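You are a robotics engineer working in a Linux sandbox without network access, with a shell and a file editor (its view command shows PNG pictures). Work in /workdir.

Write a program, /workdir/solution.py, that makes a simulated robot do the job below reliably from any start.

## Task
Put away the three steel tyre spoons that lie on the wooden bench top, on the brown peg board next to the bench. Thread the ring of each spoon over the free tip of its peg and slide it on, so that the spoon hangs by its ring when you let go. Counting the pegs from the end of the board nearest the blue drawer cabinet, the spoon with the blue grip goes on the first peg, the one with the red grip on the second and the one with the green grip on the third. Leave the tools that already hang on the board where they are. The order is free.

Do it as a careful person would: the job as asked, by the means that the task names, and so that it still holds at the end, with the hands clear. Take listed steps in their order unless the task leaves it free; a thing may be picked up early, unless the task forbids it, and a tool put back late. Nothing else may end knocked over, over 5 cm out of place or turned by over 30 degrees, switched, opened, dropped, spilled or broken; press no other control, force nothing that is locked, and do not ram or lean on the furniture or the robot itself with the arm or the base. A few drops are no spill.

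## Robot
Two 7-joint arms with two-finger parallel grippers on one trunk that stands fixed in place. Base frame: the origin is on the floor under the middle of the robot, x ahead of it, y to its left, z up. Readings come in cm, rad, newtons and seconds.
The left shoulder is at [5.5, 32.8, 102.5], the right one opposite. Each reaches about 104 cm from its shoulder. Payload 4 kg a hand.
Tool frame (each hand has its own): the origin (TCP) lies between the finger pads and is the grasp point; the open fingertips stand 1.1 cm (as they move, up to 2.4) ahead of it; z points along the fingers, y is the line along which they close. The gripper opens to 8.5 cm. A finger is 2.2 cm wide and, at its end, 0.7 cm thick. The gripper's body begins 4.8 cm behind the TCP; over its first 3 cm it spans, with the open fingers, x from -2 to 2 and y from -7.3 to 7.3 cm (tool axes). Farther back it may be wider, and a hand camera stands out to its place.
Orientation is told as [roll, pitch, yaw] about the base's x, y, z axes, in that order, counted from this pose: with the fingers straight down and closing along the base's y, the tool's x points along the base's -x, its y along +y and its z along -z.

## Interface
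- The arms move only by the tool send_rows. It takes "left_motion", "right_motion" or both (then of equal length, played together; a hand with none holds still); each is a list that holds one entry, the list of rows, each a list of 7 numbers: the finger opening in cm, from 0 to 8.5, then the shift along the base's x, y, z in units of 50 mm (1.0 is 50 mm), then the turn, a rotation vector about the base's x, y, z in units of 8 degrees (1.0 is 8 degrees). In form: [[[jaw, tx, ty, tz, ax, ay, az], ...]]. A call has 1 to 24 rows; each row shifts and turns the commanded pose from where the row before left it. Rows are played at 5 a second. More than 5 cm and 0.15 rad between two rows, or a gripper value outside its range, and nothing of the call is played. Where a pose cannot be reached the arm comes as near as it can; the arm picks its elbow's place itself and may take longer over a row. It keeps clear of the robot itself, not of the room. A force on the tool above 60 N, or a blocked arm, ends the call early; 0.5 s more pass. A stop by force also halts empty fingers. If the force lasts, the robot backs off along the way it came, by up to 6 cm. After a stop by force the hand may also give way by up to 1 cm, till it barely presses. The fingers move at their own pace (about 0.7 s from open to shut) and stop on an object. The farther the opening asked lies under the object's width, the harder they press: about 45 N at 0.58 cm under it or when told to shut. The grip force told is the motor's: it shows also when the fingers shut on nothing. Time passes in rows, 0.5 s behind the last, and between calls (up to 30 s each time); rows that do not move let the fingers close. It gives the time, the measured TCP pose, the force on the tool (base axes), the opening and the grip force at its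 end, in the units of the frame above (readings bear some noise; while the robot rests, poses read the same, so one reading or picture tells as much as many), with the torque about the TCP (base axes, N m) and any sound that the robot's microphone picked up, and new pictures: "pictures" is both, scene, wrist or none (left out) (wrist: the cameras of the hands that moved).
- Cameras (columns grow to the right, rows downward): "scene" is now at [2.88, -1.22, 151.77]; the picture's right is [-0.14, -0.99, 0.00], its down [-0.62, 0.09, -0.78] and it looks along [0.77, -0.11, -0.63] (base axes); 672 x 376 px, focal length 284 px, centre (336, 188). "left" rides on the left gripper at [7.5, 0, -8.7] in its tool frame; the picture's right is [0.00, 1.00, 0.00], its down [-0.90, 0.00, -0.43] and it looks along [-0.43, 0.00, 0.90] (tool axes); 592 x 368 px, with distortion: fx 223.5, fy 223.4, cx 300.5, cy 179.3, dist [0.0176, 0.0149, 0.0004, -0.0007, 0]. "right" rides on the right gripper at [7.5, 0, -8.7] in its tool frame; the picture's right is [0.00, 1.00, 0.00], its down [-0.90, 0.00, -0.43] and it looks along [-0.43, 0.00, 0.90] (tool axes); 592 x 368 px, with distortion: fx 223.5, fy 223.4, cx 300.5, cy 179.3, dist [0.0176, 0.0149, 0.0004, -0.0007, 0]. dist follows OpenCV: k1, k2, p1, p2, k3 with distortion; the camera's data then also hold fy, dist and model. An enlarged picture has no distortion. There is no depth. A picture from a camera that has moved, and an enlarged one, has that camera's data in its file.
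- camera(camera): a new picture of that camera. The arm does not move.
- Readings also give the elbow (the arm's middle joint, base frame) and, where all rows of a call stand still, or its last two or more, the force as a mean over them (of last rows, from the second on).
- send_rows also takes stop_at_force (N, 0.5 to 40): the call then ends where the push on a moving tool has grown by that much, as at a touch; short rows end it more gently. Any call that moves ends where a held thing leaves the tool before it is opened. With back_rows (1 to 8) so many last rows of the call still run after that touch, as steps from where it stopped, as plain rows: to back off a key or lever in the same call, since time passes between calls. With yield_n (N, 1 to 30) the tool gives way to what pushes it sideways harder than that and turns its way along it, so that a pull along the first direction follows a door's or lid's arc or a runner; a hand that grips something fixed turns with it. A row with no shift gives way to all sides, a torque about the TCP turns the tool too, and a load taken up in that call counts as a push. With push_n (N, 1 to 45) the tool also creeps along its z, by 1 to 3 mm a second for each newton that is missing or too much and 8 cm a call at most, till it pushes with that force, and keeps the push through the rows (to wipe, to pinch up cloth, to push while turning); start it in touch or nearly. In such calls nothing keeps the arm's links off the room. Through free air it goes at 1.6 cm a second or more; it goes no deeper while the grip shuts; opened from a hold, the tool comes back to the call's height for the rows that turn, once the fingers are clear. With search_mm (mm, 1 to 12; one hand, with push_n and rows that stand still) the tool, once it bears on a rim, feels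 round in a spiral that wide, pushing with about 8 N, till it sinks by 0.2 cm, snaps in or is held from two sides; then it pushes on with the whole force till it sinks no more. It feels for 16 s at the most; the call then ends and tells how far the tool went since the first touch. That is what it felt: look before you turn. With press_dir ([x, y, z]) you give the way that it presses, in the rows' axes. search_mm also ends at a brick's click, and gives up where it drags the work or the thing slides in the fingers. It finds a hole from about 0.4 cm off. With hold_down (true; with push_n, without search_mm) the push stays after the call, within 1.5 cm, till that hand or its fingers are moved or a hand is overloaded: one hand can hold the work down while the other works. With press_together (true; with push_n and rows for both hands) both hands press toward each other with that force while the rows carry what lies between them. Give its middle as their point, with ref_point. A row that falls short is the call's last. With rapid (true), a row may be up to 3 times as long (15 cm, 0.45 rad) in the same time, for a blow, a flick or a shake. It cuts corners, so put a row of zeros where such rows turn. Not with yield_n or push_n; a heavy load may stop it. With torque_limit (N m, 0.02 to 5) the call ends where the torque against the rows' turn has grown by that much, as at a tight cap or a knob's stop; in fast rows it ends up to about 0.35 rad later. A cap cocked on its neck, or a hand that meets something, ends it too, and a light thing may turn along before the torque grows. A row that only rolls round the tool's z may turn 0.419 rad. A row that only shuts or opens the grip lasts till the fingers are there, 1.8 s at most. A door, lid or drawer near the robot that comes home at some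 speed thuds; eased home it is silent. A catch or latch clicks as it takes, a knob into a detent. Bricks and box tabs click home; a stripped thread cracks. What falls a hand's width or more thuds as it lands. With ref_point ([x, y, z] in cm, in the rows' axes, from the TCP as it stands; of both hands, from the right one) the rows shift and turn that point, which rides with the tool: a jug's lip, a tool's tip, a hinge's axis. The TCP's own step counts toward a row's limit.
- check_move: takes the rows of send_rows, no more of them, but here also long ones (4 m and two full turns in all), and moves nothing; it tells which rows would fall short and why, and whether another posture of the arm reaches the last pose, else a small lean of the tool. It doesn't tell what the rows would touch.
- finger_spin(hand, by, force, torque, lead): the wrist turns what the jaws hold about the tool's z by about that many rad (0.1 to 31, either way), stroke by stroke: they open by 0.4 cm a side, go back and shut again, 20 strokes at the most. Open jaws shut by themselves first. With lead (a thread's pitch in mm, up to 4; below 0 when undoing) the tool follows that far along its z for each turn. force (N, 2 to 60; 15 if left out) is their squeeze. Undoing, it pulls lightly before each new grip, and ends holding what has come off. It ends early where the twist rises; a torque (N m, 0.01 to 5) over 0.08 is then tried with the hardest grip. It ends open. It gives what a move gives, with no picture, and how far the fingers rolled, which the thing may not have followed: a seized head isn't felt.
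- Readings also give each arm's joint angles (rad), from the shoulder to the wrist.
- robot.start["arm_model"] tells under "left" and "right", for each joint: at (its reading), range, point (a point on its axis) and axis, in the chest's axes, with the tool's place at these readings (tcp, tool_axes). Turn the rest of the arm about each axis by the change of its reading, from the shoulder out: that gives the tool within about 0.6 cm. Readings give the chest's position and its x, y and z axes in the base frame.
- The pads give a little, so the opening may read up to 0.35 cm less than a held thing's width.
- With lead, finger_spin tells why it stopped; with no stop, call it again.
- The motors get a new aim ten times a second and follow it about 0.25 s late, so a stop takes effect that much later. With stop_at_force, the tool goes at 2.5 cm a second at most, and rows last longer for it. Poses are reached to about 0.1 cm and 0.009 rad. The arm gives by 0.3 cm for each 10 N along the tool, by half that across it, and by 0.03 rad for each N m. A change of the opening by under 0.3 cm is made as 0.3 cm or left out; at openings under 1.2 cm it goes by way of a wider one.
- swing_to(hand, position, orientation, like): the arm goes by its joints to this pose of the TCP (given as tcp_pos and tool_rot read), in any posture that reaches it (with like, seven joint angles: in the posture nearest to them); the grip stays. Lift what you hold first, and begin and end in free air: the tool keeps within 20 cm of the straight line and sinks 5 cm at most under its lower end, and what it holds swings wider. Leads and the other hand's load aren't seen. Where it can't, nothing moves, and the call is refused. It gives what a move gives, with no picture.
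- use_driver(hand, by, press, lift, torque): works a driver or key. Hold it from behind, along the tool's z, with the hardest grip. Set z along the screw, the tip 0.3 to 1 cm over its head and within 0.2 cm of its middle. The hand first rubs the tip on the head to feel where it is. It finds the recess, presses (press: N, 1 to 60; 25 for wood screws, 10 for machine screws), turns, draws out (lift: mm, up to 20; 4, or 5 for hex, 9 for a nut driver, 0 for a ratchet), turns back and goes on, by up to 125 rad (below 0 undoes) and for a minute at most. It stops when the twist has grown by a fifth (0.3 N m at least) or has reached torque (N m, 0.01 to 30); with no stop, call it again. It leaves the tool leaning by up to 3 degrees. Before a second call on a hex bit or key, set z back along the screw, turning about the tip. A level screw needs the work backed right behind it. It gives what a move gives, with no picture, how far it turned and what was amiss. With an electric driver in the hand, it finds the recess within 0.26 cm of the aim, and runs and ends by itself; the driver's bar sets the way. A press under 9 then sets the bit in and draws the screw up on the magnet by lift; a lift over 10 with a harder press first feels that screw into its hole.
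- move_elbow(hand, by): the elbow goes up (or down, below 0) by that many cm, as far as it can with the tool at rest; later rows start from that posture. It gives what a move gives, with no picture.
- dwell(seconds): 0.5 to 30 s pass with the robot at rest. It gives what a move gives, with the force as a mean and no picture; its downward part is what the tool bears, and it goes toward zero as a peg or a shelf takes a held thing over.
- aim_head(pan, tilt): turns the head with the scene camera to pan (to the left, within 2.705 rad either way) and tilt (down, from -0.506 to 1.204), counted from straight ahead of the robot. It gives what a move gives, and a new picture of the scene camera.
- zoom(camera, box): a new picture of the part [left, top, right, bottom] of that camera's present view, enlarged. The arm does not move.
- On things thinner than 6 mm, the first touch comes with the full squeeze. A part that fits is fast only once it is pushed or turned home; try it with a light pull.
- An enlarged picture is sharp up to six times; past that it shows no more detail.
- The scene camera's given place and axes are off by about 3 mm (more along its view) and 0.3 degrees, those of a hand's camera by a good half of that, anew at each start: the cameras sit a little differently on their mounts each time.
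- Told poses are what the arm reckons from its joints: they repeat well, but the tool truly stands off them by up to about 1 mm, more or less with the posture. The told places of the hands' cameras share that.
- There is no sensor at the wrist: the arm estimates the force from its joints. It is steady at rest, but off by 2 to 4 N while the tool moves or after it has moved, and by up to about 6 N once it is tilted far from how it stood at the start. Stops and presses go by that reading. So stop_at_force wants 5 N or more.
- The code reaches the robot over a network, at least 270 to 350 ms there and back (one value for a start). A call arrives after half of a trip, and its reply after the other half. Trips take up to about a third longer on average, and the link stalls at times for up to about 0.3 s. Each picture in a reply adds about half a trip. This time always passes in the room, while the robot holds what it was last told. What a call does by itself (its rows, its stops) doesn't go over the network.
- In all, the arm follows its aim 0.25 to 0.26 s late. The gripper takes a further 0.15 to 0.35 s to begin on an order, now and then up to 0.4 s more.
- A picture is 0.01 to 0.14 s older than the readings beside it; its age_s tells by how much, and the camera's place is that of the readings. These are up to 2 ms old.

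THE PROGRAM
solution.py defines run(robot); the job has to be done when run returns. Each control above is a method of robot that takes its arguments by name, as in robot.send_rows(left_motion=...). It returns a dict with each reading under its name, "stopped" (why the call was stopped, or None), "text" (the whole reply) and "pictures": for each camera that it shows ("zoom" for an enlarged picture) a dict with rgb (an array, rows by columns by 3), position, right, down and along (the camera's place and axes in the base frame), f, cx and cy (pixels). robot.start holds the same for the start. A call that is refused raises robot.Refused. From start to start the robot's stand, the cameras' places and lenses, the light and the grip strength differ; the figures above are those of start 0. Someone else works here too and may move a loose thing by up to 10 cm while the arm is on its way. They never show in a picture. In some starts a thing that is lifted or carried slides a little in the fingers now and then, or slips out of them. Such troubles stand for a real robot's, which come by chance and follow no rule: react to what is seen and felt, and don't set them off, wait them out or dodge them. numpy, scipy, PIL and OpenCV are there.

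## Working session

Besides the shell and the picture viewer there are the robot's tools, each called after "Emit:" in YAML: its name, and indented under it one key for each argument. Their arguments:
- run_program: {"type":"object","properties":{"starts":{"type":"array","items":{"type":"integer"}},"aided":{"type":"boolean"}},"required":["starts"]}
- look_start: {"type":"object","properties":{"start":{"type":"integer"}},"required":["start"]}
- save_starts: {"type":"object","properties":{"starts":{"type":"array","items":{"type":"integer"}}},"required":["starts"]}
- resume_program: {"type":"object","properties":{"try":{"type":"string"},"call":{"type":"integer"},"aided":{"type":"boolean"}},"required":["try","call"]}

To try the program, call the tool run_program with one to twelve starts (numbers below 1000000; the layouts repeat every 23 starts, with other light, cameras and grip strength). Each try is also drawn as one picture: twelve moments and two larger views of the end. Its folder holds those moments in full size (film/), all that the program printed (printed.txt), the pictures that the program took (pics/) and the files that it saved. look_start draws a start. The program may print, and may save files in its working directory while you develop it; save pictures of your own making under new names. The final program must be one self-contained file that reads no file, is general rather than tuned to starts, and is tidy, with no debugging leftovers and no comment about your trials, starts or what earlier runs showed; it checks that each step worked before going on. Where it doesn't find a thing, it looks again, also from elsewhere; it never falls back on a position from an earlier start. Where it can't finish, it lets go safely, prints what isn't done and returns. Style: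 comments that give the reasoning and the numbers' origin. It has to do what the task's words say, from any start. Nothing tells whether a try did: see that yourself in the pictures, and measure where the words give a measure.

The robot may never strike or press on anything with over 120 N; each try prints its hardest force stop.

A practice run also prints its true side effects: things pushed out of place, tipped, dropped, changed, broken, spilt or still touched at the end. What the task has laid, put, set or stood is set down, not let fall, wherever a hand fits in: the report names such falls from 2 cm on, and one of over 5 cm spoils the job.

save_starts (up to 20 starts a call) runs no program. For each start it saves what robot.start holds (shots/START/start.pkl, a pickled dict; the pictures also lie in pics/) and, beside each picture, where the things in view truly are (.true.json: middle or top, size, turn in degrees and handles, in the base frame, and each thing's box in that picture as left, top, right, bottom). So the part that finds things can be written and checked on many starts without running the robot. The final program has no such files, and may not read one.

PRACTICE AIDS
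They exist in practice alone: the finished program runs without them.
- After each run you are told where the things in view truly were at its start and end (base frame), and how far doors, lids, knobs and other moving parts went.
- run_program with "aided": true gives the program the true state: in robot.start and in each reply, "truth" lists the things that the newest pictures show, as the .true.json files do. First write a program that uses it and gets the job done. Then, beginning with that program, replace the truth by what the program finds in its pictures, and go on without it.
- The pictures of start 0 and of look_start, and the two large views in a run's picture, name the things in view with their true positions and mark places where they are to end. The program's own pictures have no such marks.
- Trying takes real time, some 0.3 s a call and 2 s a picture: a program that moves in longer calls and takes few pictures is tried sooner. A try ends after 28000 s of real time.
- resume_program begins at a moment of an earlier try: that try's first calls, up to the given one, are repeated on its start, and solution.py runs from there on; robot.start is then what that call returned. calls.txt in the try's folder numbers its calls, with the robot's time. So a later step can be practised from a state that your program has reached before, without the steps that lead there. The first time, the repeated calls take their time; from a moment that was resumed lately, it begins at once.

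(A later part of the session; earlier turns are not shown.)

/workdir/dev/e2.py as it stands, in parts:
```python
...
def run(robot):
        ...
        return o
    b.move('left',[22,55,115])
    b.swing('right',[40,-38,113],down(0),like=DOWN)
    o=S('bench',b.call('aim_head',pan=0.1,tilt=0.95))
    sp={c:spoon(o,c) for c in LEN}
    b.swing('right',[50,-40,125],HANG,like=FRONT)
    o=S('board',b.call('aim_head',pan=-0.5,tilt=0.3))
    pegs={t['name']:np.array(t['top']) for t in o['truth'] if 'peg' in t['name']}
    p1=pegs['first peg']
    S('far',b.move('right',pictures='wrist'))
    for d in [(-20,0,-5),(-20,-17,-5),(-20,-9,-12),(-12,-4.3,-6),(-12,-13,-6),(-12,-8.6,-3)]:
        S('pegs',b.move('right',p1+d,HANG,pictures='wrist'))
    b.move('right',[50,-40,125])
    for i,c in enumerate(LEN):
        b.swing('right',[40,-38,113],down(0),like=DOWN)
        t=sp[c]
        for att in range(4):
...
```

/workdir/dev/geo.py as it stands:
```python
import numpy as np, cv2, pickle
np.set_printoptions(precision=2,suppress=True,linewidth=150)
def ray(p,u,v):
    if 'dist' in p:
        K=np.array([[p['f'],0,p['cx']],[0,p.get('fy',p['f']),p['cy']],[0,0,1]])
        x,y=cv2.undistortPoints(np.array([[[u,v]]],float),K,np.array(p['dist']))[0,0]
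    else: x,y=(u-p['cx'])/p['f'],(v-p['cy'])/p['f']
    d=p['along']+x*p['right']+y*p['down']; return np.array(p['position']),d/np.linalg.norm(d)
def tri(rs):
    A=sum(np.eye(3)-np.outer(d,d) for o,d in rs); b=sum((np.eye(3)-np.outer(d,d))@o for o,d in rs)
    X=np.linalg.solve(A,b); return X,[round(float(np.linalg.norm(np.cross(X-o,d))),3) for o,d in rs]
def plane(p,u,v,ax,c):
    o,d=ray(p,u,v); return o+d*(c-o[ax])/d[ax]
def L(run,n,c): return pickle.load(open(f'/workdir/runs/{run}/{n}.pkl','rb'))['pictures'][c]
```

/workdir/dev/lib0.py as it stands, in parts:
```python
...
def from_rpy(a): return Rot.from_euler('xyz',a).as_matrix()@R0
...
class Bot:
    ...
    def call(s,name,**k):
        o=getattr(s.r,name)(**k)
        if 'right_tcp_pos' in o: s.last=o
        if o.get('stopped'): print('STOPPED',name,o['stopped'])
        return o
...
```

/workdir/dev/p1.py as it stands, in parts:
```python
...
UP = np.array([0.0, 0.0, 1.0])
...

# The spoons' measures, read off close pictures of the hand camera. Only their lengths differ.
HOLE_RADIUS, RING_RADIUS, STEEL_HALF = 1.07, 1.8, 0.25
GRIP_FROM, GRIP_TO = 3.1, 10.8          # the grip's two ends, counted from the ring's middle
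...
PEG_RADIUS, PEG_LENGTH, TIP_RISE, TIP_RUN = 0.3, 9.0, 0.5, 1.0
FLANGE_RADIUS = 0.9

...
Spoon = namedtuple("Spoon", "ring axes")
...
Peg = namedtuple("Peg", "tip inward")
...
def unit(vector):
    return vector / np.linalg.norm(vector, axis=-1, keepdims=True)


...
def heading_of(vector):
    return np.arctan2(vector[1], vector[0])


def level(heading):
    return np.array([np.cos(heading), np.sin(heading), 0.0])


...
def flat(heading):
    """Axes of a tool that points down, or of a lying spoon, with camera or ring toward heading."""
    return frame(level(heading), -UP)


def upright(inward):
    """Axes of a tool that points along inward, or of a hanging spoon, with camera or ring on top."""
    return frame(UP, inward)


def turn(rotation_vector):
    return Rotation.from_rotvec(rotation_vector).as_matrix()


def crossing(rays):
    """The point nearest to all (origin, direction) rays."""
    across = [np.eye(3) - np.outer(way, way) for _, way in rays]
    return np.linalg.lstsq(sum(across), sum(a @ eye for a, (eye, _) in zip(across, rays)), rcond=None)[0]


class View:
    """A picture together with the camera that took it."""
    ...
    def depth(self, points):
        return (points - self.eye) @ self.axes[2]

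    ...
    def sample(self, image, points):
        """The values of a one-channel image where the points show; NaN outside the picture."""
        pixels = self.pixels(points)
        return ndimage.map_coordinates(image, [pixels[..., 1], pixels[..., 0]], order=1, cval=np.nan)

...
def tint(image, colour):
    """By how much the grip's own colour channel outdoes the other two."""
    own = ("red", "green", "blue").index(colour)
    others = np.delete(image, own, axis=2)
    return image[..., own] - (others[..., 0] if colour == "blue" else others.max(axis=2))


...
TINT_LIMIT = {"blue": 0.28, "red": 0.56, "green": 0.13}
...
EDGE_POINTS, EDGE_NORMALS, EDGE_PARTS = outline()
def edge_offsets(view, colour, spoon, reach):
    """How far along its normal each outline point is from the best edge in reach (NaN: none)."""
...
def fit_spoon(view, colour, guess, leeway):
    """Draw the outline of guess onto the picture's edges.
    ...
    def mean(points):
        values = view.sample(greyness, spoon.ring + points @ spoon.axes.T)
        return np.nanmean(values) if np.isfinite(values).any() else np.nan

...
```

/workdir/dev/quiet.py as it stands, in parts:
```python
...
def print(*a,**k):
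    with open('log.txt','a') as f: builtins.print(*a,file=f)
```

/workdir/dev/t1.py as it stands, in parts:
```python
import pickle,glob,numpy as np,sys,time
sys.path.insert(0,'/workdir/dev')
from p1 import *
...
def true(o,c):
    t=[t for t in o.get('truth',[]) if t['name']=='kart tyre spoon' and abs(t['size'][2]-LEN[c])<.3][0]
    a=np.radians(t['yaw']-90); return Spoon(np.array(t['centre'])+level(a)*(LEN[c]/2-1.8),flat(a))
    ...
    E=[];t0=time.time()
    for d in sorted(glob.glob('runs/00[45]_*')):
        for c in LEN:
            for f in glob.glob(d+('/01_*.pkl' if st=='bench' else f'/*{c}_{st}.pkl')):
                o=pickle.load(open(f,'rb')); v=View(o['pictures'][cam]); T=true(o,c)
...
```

View /tmp/a.png

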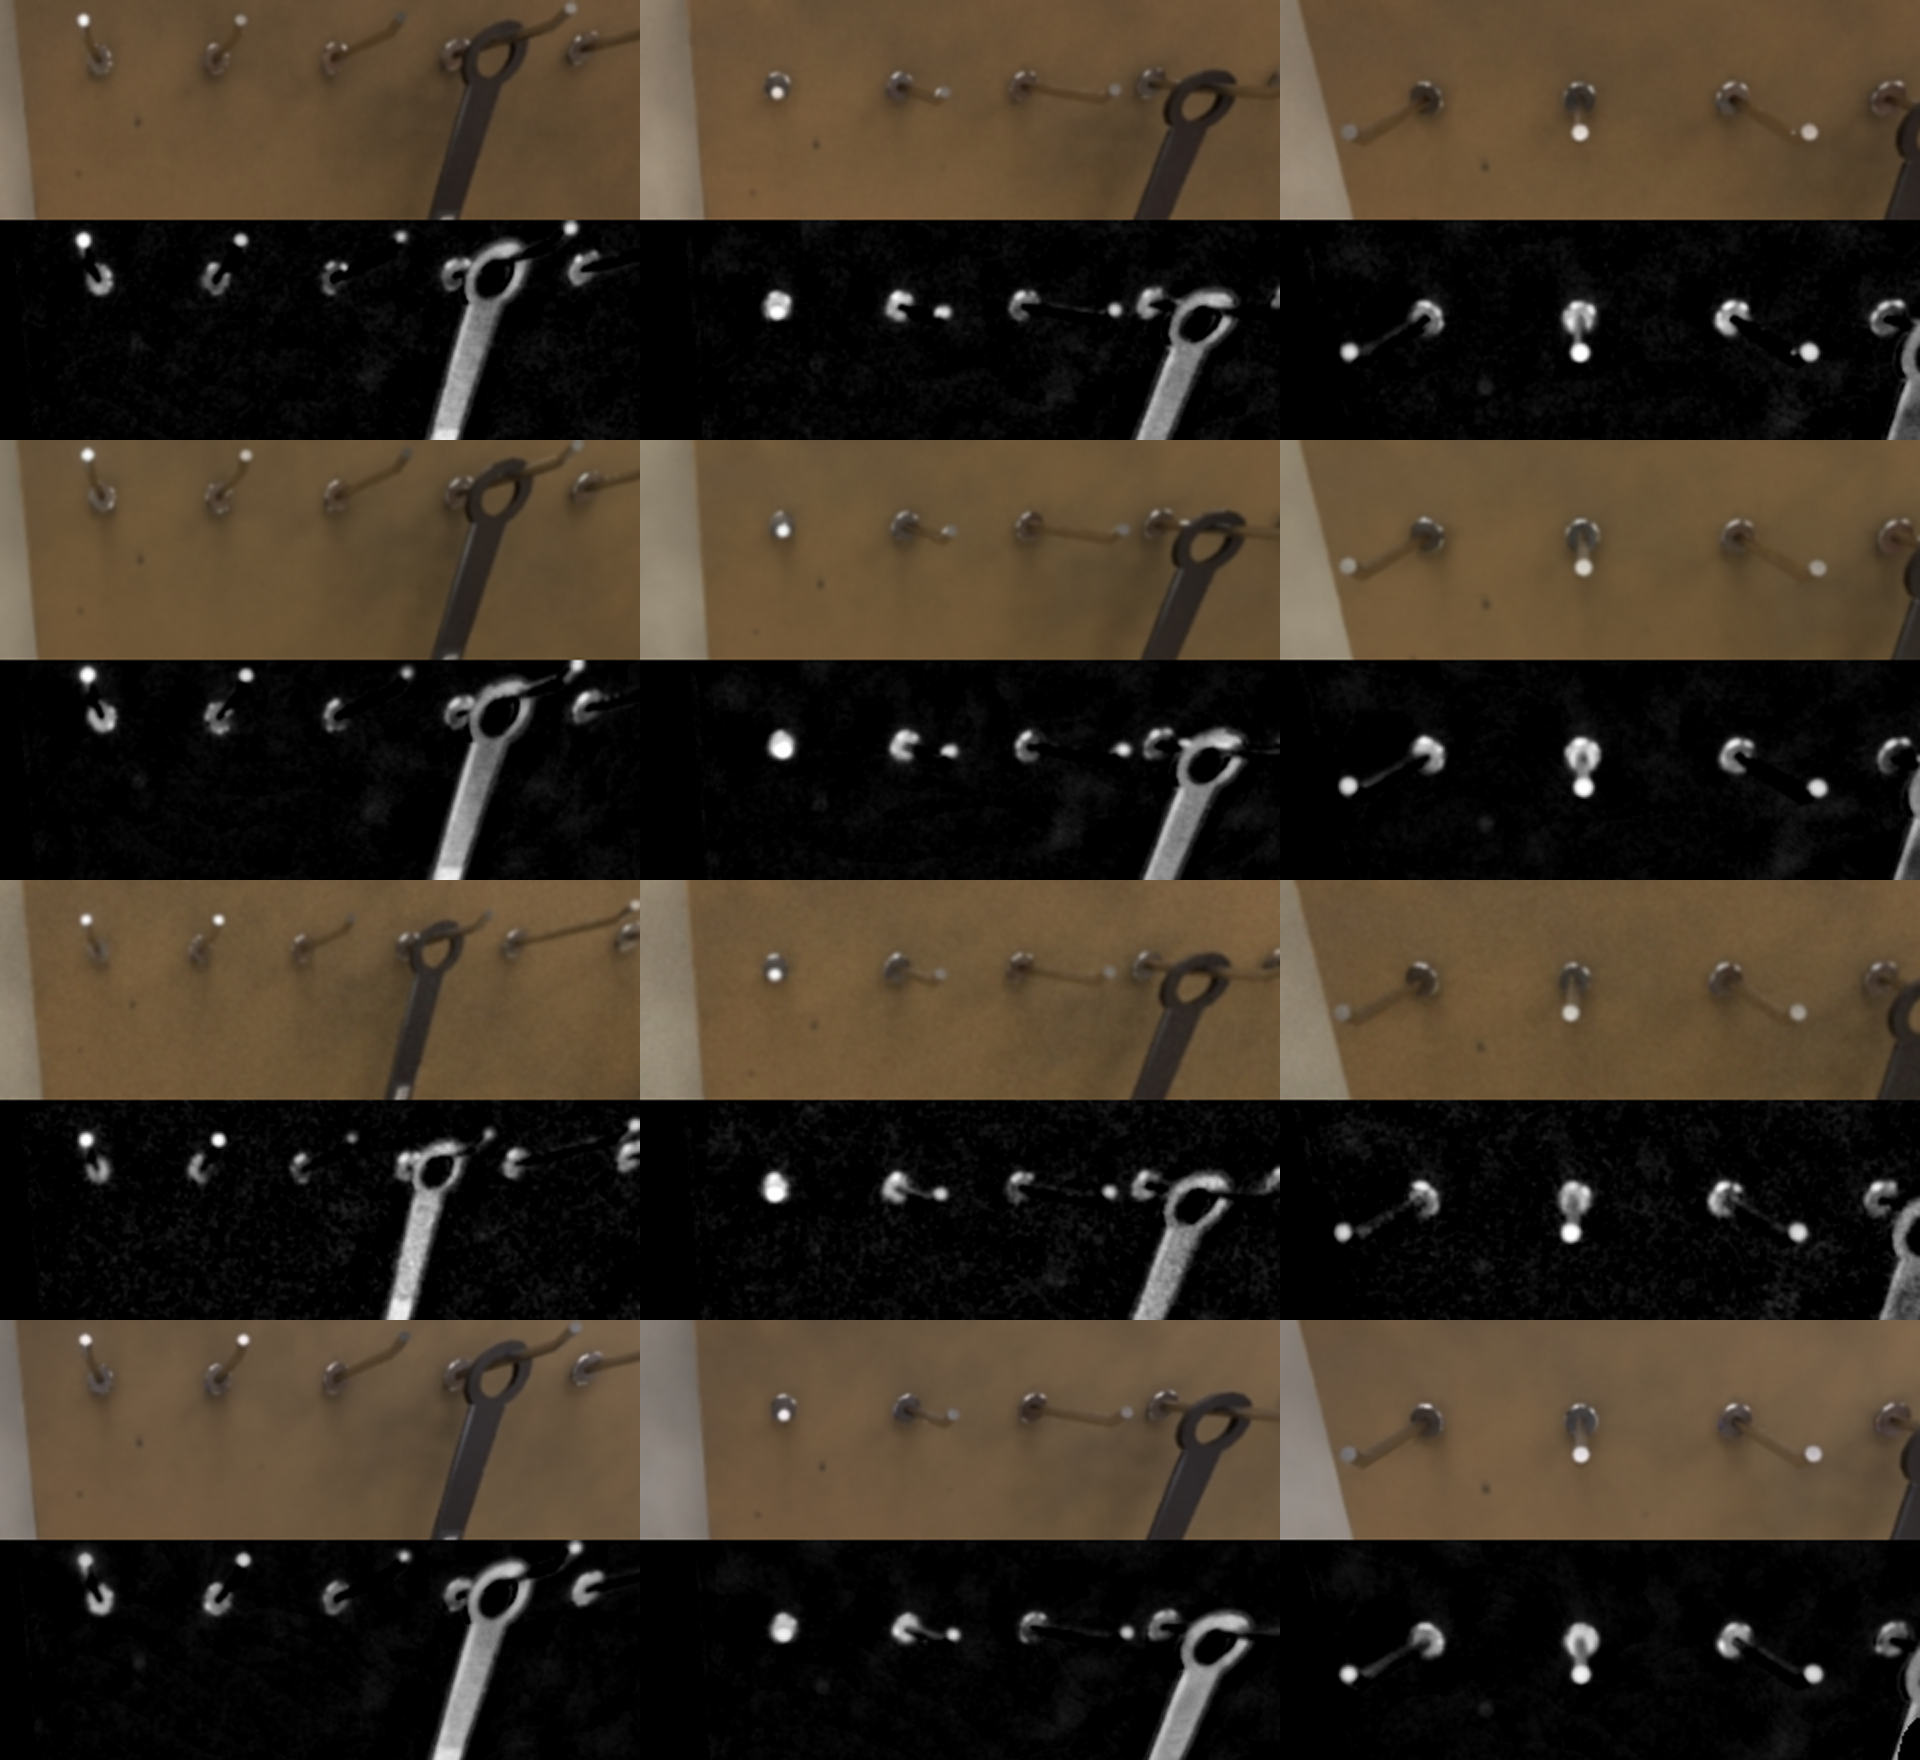

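```bash
cd /workdir; cat >> dev/p1.py <<'EOF'


def held_spoon(view, colour, tcp, axes):
    """The spoon between the fingers of the tool at (tcp, axes), or None if it doesn't show there.

    The pads leave it two freedoms: to slide lengthwise and to tip about the closing line. Both
    are searched for the pose that has the grip's colour just inside its ends and none just outside.
    """
    own = np.clip(tint(view.log, colour) / TINT_LIMIT[colour], 0, 2)
    margins = np.array([0.15, 0.4, 0.9])
    along = np.r_[GRIP_FROM + margins, GRIP_TO - margins, GRIP_FROM - margins, GRIP_TO + margins]
    sign = np.repeat([1, -1], 6)
    pads = tcp + axes[:, 2] * PAD_AHEAD
    distances = np.arange(2.5, 15.0, 0.15)
    best, best_score = None, 0.0
    for tilt in np.radians(np.arange(-20, 61, 2)):
        tipped = axes @ turn([0, tilt, 0])
        points = pads + (distances[:, None] - along)[..., None] * tipped[:, 0] - STEEL_HALF * tipped[:, 2]
        scores = np.nan_to_num(view.sample(own, points)) @ sign
        if scores.max() > best_score:
            best, best_score = Spoon(pads + distances[scores.argmax()] * tipped[:, 0], tipped), scores.max()
    if best is None:
        return None
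    spoon, shares = fit_spoon(view, colour, best, np.array([0.5, 0.3, 0.3, 0.02, 0.15, 0.04]))
    return spoon if shares["side"] > 0.5 and shares["end"] > 0.4 else None


class BenchTop:
    """The bench top as a head picture shows it: where its wood is bare, and where the cabinets begin."""

    CELL = 0.5
    CORNER = np.array([10.0, -70.0])    # the map spans what either hand can reach on a bench
    SHAPE = (180, 300)

    def __init__(self, view, height, middle):
        cells = np.stack(np.indices(self.SHAPE), axis=-1) * self.CELL + self.CORNER
        points = np.concatenate([cells, np.full(self.SHAPE + (1,), height)], axis=-1)
        blueness = view.sample(view.log[..., 2] - view.log[..., 0], points)
        redness = view.sample(view.log[..., 0] - view.log[..., 1], points)
        near = np.linalg.norm(cells - middle[:2], axis=-1) < 12
        blueness -= np.nanmedian(blueness[near])
        redness -= np.nanmedian(redness[near])
        # Drawer fronts and floor are 0.25 or more bluer than the wood; knots are up to 0.3 redder.
        wood = ndimage.binary_opening((blueness < 0.14) & (redness > -0.1) & (redness < 0.35), iterations=1)
        labels, _ = ndimage.label(wood)
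        self.bare = labels == np.argmax(np.bincount(labels[near & wood], minlength=1))
        # The wood ends at the cabinets' foot. Medians pass over the columns where something hides it.
        columns = np.flatnonzero((self.bare.sum(axis=0) > 20) & (np.abs(cells[0, :, 1] - middle[1]) < 35))
        far = np.array([cells[np.flatnonzero(self.bare[:, column])[-1], column] for column in columns])
        half = len(far) // 2
        spans = far[half:2 * half] - far[:half]
        self.toward_cabinet = unit(np.array([1.0, -np.median(spans[:, 0] / spans[:, 1]), 0.0]))
        self.cabinet = np.median(far @ self.toward_cabinet[:2])

    def to_cabinet(self, point):
        return self.cabinet - point @ self.toward_cabinet

    def is_bare(self, points):
        cells = (points[:, :2] - self.CORNER) / self.CELL
        return ndimage.map_coordinates(self.bare.astype(float), cells.T, order=0) > 0


# ----------------------------------------------------------------------------------------- pegs

def steel_on_board(view):
    """How much bluer each pixel is than the brown about it, and the mask of brown surroundings.

    A peg's rod mirrors the board and hardly shows, but its end face and its flange are grey.
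    """
    blueness = view.log[..., 2] - view.log[..., 0]
    ground = cv2.medianBlur(np.clip(100 * blueness + 150, 0, 255).astype(np.uint8), 41) / 100 - 1.5
    brown = ground < -0.37              # the board gives -0.45 to -0.75, the wall above -0.3
    return (np.clip(blueness - ground, 0, None) * brown).astype(np.float32), brown


def round_spots(steel, radius):
    """Middles of the round spots of about that radius (pixels), strongest first."""
    size = max(1.3, 0.7 * radius)
    xx, yy, xy = (-size ** 2 * ndimage.gaussian_filter(steel, size, order=order)
                  for order in ((0, 2), (2, 0), (1, 1)))
    # The lesser of the two curvatures is high on a spot and nil along a rod or an edge.
    roundness = (xx + yy) / 2 - np.hypot((xx - yy) / 2, xy)
    rows, columns = np.nonzero((roundness == ndimage.maximum_filter(roundness, 5)) & (roundness > 0.025))
    spots = []
    for index in np.argsort(-roundness[rows, columns])[:40]:
        row, column = rows[index], columns[index]
        patch = roundness[max(row - 2, 0):row + 3, max(column - 2, 0):column + 3]
        if patch.shape == (5, 5):
            down, right = ndimage.center_of_mass(np.clip(patch - 0.5 * patch[2, 2], 0, None))
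            spots.append([column + right - 2, row + down - 2])
    return np.array(spots).reshape(-1, 2)


def shared_spots(views, spots):
    """The points in space at which at least three views show a spot."""
    found = []
    for first, second in itertools.combinations(range(len(views)), 2):
        for rays in itertools.product(views[first].rays(spots[first]), views[second].rays(spots[second])):
            normal = np.cross(*rays)
            gap = (views[first].eye - views[second].eye) @ normal
            if np.linalg.norm(normal) < 0.1 or abs(gap) > 0.2 * np.linalg.norm(normal):
                continue
            point = crossing([(views[first].eye, rays[0]), (views[second].eye, rays[1])])
            sightings = []
            for view, pixels in zip(views, spots):
                misses = np.linalg.norm(pixels - view.pixels(point), axis=1)
                if len(misses) and misses.min() < 2 and 5 < view.depth(point) < 80:
                    sightings.append((view.eye, view.rays(pixels[misses.argmin()])))
            if len(sightings) >= 3:
                found.append((len(sightings), crossing(sightings)))
    points = []
    for _, point in sorted(found, key=lambda entry: -entry[0]):
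        if all(np.linalg.norm(point - other) > 1.5 for other in points):
            points.append(point)
    return points


def find_pegs(views, distance, bench):
    """The row of pegs seen from about that distance, counted from the bench's side.

    Also tells whether the row begins where the board does, so that no first peg can be missing.
    """
    steel, brown = zip(*(steel_on_board(view) for view in views))
    scale = views[0].focal[0] / distance
    blurred = [ndimage.gaussian_filter(image, 0.4 * FLANGE_RADIUS * scale) for image in steel]
    looking = heading_of(views[0].axes[2])
    ways = np.array([level(looking + change) for change in np.radians(np.arange(-40, 41, 2))])
    pegs = []
    for tip in shared_spots(views, [round_spots(image, PEG_RADIUS * scale) for image in steel]):
        # Screws and glints make spots too, but only a tip has a flange one peg's length behind it.
        flanges = tip + PEG_LENGTH * ways - TIP_RISE * UP
        seen = np.sort([np.nan_to_num(view.sample(image, flanges)) for view, image in zip(views, blurred)], axis=0)
        if seen[1].max() > 0.08:
            pegs.append(Peg(tip, ways[seen[1].argmax()]))

    def in_line_with(peg):
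        return [other.tip for other in pegs if abs(other.tip[2] - peg.tip[2]) < 0.5
                and other.inward @ peg.inward > 0.98
                and abs((other.tip - peg.tip) @ peg.inward) < 0.5 + 0.1 * np.linalg.norm(other.tip - peg.tip)]

    tips = sorted(max(map(in_line_with, pegs), key=len, default=[]), key=lambda tip: np.linalg.norm(tip - bench))
    if len(tips) < 2:
        return [], False
    # The board stands square to the pegs, so the row of tips gives their direction more finely.
    onward = level(heading_of(tips[-1] - tips[0]))
    inward = np.cross(UP, onward) * np.sign(np.cross(UP, onward) @ level(looking))
    spacing = np.linalg.norm(np.diff(tips, axis=0), axis=1).min()
    before = tips[0] + PEG_LENGTH * inward - spacing * onward - np.outer([1, 2, 3], UP)
    board_before = np.array([view.sample(mask.astype(float), before) for view, mask in zip(views, brown)])
    begins = np.sum(board_before < 0.5) > 2 * np.sum(board_before >= 0.5)
    return [Peg(tip, inward) for tip in tips], bool(begins)
EOF
sed -i 's/^FLANGE_RADIUS = 0.9/FLANGE_RADIUS = 0.9\nPAD_AHEAD = 2.0/' dev/p1.py
cat > dev/t2.py <<'EOF'
import pickle,glob,numpy as np,sys,time
sys.path.insert(0,'/workdir/dev')
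from p1 import *
from lib0 import from_rpy
LEN={'blue':26.3,'red':23.8,'green':31.3}
def rep(n,E):
    E=np.array(E); print(n,len(E),'\n mean',E.mean(0),'\n min ',E.min(0),'\n max ',E.max(0))
for d in sorted(glob.glob('runs/00[45]_*')):
    o=pickle.load(open(d+'/01_bench.pkl','rb'))
    sp=[t['centre'] for t in o['truth'] if 'spoon' in t['name'] and t['centre'][2]<90]; mid=np.mean(sp,0)
    b=BenchTop(View(o['pictures']['scene']),86.,mid)
    print(d,'cab rel',round(b.cabinet-(mid[0]-40.83),1),b.toward_cabinet)
    if d.endswith('5'): cv2.imwrite('/tmp/bare.png',cv2.resize(b.bare[::-1,::-1].astype(np.uint8)*255,None,fx=3,fy=3))
    O=[pickle.load(open(f,'rb')) for f in sorted(glob.glob(d+'/0[3-9]*.pkl'))]
    p1=[t['top'] for t in O[1]['truth'] if t['name']=='first peg'][0]
    for idx,dist in [((0,1,2,3),30),((3,4,5,6),17)]:
        t0=time.time()
        row,ok=find_pegs([View(O[i]['pictures']['right']) for i in idx],dist,mid)
        print('   ',round(time.time()-t0,1),ok,row[0].inward[:2] if row else '',*[p.tip-p1 for p in row[:4]],len(row))
for st in ['grip','lift','carry','front','near','on','rest']:
    E=[];t0=time.time()
    for d in sorted(glob.glob('runs/00[45]_*')):
        for c in LEN:
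            for f in glob.glob(d+f'/*{c}_{st}.pkl'):
                o=pickle.load(open(f,'rb')); v=View(o['pictures']['right'])
                t=[t for t in o.get('truth',[]) if t['name']=='kart tyre spoon' and abs(t['size'][2]-LEN[c])<.3][0]
                R=from_rpy(o['right_tool_rot']); p=np.array(o['right_tcp_pos'])
                s=held_spoon(v,c,p,R)
                if s is None: print('none',f); continue
                sh=fit_spoon(v,c,s,np.full(6,1e-3))[1]
                u=R.T@s.axes[:,0]; tilt=np.degrees(np.arctan2(-u[2],u[0])); tt=t['tilt'] if t['tilt']<45 else 90-t['tilt']
                mid=s.ring-s.axes[:,0]*(LEN[c]/2-1.8)
                E.append(np.r_[R.T@(mid-t['centre']),tilt-tt,np.degrees(u[1]),R.T@(s.ring-p),list(sh.values())])
    rep((st,round((time.time()-t0)/len(E),2)),E)
EOF
python3 dev/t2.py
```

```text
runs/004_start0 cab rel 68.9 [1.   0.02 0.  ]
    0.3 True [ 1. -0.] [-4.18  0.26  0.16] [-4.07 -8.32  0.2 ] [ -4.25 -16.87   0.23] 3
    0.3 True [ 1.   -0.01] [-4.    0.28  0.14] [-4.11 -8.38  0.17] [ -4.15 -16.97   0.2 ] 3
runs/005_start1 cab rel 69.0 [1.   0.02 0.  ]
    0.3 True [1.   0.03] [-4.3   0.3   0.25] [-4.01 -8.31  0.28] [ -3.81 -17.05   0.3 ] 3
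    0.3 True [1. 0.] [-4.23  0.22  0.25] [-4.27 -8.35  0.24] [ -4.2  -16.92   0.24] 3
runs/005_start2 cab rel 67.5 [ 1. -0.  0.]
    0.3 True [1.   0.02] [-4.36 -0.07  0.34] [-3.85 -8.56  0.41] [ -3.84 -17.23   0.43] [ -3.95 -25.78   0.41] 4
    0.3 True [ 1. -0.] [-3.82  0.02  0.36] [-3.9  -8.64  0.37] [ -3.87 -17.26   0.39] 3
runs/005_start3 cab rel 68.5 [ 1. -0.  0.]
    0.3 True [1.   0.01] [-4.28  0.03  0.06] [-4.06 -8.57  0.06] [ -4.18 -17.22   0.02] 3
    0.3 True [ 1. -0.] [-4.14  0.07  0.09] [-4.13 -8.58  0.07] [ -4.16 -17.23   0.05] 3
runs/005_start4 cab rel 68.0 [ 1. -0.  0.]
    0.3 True [1.   0.03] [-4.83 -0.12  0.38] [-4.15 -8.64  0.44] [ -4.25 -17.23   0.4 ] [ -4.08 -25.99   0.38] 4
    0.3 True [ 1. -0.] [-4.22 -0.    0.42] [-4.26 -8.63  0.41] [ -4.29 -17.23   0.39] 3
runs/005_start5 cab rel 67.5 [ 1. -0.  0.]
    0.3 False [0.99 0.11] [-4.23  0.52  0.02] [-3.9  -8.11  0.09] [ -3.76 -16.8    0.03] [ -3.85 -25.34   0.01] 5
    0.3 True [1. 0.] [-3.88  0.52  0.08] [-3.91 -8.13  0.07] [ -3.85 -16.77   0.05] 3
runs/005_start6 cab rel 68.1 [1.   0.01 0.  ]
    0.3 True [1. 0.] [-4.19  0.11  0.1 ] [-4.03 -8.42  0.12] [ -4.02 -17.05   0.11] [ -4.07 -25.61   0.13] 4
    0.3 True [ 1. -0.] [-4.09  0.15  0.09] [-4.1  -8.45  0.1 ] [ -4.11 -17.02   0.11] 3
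runs/005_start7 cab rel 68.5 [ 1. -0.  0.]
    0.3 True [1.   0.02] [-4.68  0.08  0.14] [-4.25 -8.47  0.2 ] [ -4.34 -17.03   0.21] 3
    0.3 True [1. 0.] [-4.24  0.17  0.17] [-4.25 -8.48  0.18] [ -4.21 -17.11   0.19] 3
runs/005_start9 cab rel 69.0 [ 1. -0.  0.]
    0.3 True [1.   0.01] [-4.19  0.17 -0.08] [-3.87 -8.47 -0.  ] [ -3.93 -17.08   0.01] [ -3.98 -25.65   0.05] 4
    0.3 True [ 1.   -0.01] [-3.85  0.19 -0.06] [-3.89 -8.46 -0.03] [ -3.94 -17.07  -0.  ] 3
('grip', 0.12) 27 
 mean [-0.02 -0.09 -0.06 -1.29 -0.01  7.47 -0.09  2.14  0.88  1.    1.  ] 
 min  [-0.26 -0.38 -0.33 -1.83 -0.33  7.16 -0.25  1.87  0.75  1.    1.  ] 
 max  [ 0.24  0.07  0.21 -0.85  0.46  7.73  0.12  2.44  1.    1.    1.  ]
('lift', 0.12) 27 
 mean [-0.05 -0.1  -0.06 -1.26 -0.02  7.47 -0.1   2.14  0.89  1.    1.  ] 
 min  [-0.33 -0.4  -0.35 -1.74 -0.38  7.18 -0.27  1.85  0.83  1.    1.  ] 
 max  [ 0.21  0.09  0.2  -0.72  0.32  7.73  0.11  2.43  1.    1.    1.  ]
('carry', 0.12) 27 
 mean [-0.03 -0.07 -0.08 -1.35 -0.11  7.48 -0.1   2.12  0.87  1.    1.  ] 
 min  [-0.25 -0.34 -0.43 -2.07 -0.4   7.18 -0.29  1.43  0.75  1.    0.94] 
 max  [ 0.22  0.09  0.13 -0.5   0.13  7.73  0.1   2.41  1.    1.    1.  ]
('front', 0.13) 27 
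 mean [-0.03 -0.1  -0.08 -1.67 -0.06  7.4  -0.1   2.16  0.8   1.    0.99] 
 min  [-0.21 -0.46 -0.35 -2.19 -0.37  6.66 -0.27  1.51  0.71  1.    0.91] 
 max  [ 0.25  0.13  0.22 -1.28  0.37  7.78  0.12  2.49  0.92  1.    1.  ]
('near', 0.13) 27 
 mean [-0.04 -0.1  -0.08 -1.66 -0.05  7.39 -0.09  2.16  0.82  1.    0.99] 
 min  [-0.23 -0.45 -0.4  -2.62 -0.39  6.66 -0.25  1.6   0.67  1.    0.94] 
 max  [ 0.21  0.1   0.22 -1.04  0.24  7.76  0.13  2.47  1.    1.    1.  ]
('on', 0.13) 27 
 mean [-0.05 -0.11 -0.07 -1.52  0.01  7.39 -0.09  2.14  0.81  1.    0.9 ] 
 min  [-0.26 -0.53 -0.35 -2.24 -0.34  6.69 -0.24  1.57  0.75  1.    0.83] 
 max  [ 0.22  0.13  0.23 -1.12  0.59  7.72  0.13  2.44  0.92  1.    1.  ]
('rest', 0.12) 27 
 mean [-0.04 -0.1  -0.07 -1.6  -0.03  7.39 -0.09  2.14  0.81  1.    0.92] 
 min  [-0.24 -0.42 -0.37 -2.89 -0.39  6.7  -0.22  1.62  0.71  1.    0.83] 
 max  [ 0.22  0.12  0.21 -0.84  0.35  7.76  0.11  2.42  0.96  1.    0.97]
```

```bash
cd /workdir; cat > /tmp/a.py <<'EOF'
import sys,glob; sys.path.insert(0,'/workdir/dev')
from geo import *
h=L('003_start0','h2z','zoom')
for n,(u,v),ys in [('cube top',(1046,982),(-45.4,-44,-42.7)),('cube topleft',(1005,995),(-45.4,-44,-42.7)),('cube tr',(1055,988),(-45.4,-44,-42.7)),('kin top',(1110,1022),(-48,-44,-40)),('kin left',(1015,1040),(-48,-44,-40))]:
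    print(n,[ (plane(h,u-672,v-752,1,y)-[73.92,-44.06,130.99]-[0,0,.85]).round(1) for y in ys])
from p1 import *
from lib0 import from_rpy
LEN={'blue':26.3,'red':23.8,'green':31.3}
for st in ['hover','low','grip','near']:
  for c in LEN:
    E=[]
    for d in sorted(glob.glob('runs/00[45]_*')):
        for f in glob.glob(d+f'/*{c}_{st}.pkl')[-1:]:
            o=pickle.load(open(f,'rb')); v=View(o['pictures']['right'])
            t=[t for t in o.get('truth',[]) if t['name']=='kart tyre spoon' and abs(t['size'][2]-LEN[c])<.3][0]
            if st=='near':
                if t['tilt']>1: continue
                A=upright(np.array([1.,0,0]))
            else: A=flat(np.radians(t['yaw']-90))
            s=Spoon(np.array(t['centre'])+A[:,0]*(LEN[c]/2-1.8),A)
            s,sh=fit_spoon(v,c,s,np.array([.5,.5,.5,1e-4,1e-4,.02]))
            if sh['ring']<.8: continue
            e=edge_offsets(v,c,s,.3); r=np.linalg.norm(EDGE_POINTS[:,:2],axis=1); P=EDGE_PARTS
            E.append([np.nanmedian(e[m]) for m in [(P=='side')&(r<6),(P=='end')&(r<5),(P=='end')&(r>5),(P=='ring')&(r<1.3),(P=='ring')&(r>1.3),(P=='ring')&(EDGE_NORMALS[:,0]>.7),(P=='ring')&(EDGE_NORMALS[:,0]<-.7)]]+list(A.T@(s.ring-np.array(t['centre'])-A[:,0]*(LEN[c]/2-1.8))))
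    print(st,c,np.mean(E,0).round(3))
EOF
python3 /tmp/a.py
```

```text
cube top [array([-9.7, -1.3,  9.2]), array([-11.8,   0.1,   9.7]), array([-13.8,   1.4,  10.2])]
cube topleft [array([-4.3, -1.3,  7.3]), array([-6.6,  0.1,  7.9]), array([-8.8,  1.4,  8.5])]
cube tr [array([-10.8,  -1.3,   9. ]), array([-12.9,   0.1,   9.5]), array([-14.8,   1.4,  10. ])]
kin top [array([-13.4,  -3.9,   6.9]), array([-18.8,   0.1,   8.5]), array([-24.2,   4.1,  10.1])]
kin left [array([-1.5, -3.9,  3. ]), array([-8. ,  0.1,  5. ]), array([-14.5,   4.1,   7. ])]
hover blue [ 0.    0.03  0.03 -0.02 -0.01 -0.02 -0.02  0.03 -0.14 -0.  ]
hover red [-0.01  0.03  0.04 -0.02 -0.   -0.02 -0.02  0.   -0.15 -0.01]
hover green [-0.    0.03  0.01 -0.01  0.   -0.01 -0.   -0.01 -0.13 -0.03]
low blue [-0.    0.05  0.06 -0.01 -0.01 -0.01 -0.    0.   -0.11  0.06]
low red [-0.01  0.06  0.06 -0.01 -0.01 -0.01 -0.01 -0.05 -0.12  0.02]
low green [-0.    0.04  0.02  0.   -0.   -0.01  0.01 -0.03 -0.1  -0.02]
grip blue [-0.01  0.06  0.07 -0.01 -0.01 -0.01 -0.   -0.03 -0.12  0.06]
grip red [-0.    0.07  0.08 -0.01 -0.01 -0.01 -0.01 -0.04 -0.16  0.05]
grip green [-0.01  0.06  0.04  0.   -0.   -0.    0.01 -0.03 -0.07 -0.03]
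near blue [-0.    0.06  0.12  0.   -0.02 -0.01  0.   -0.08 -0.1   0.11]
near red [-0.01  0.07  0.08  0.01 -0.02 -0.01  0.   -0.02 -0.12  0.06]
near green [ 0.    0.05  0.04  0.01 -0.   -0.01  0.01 -0.09 -0.14 -0.01]
```

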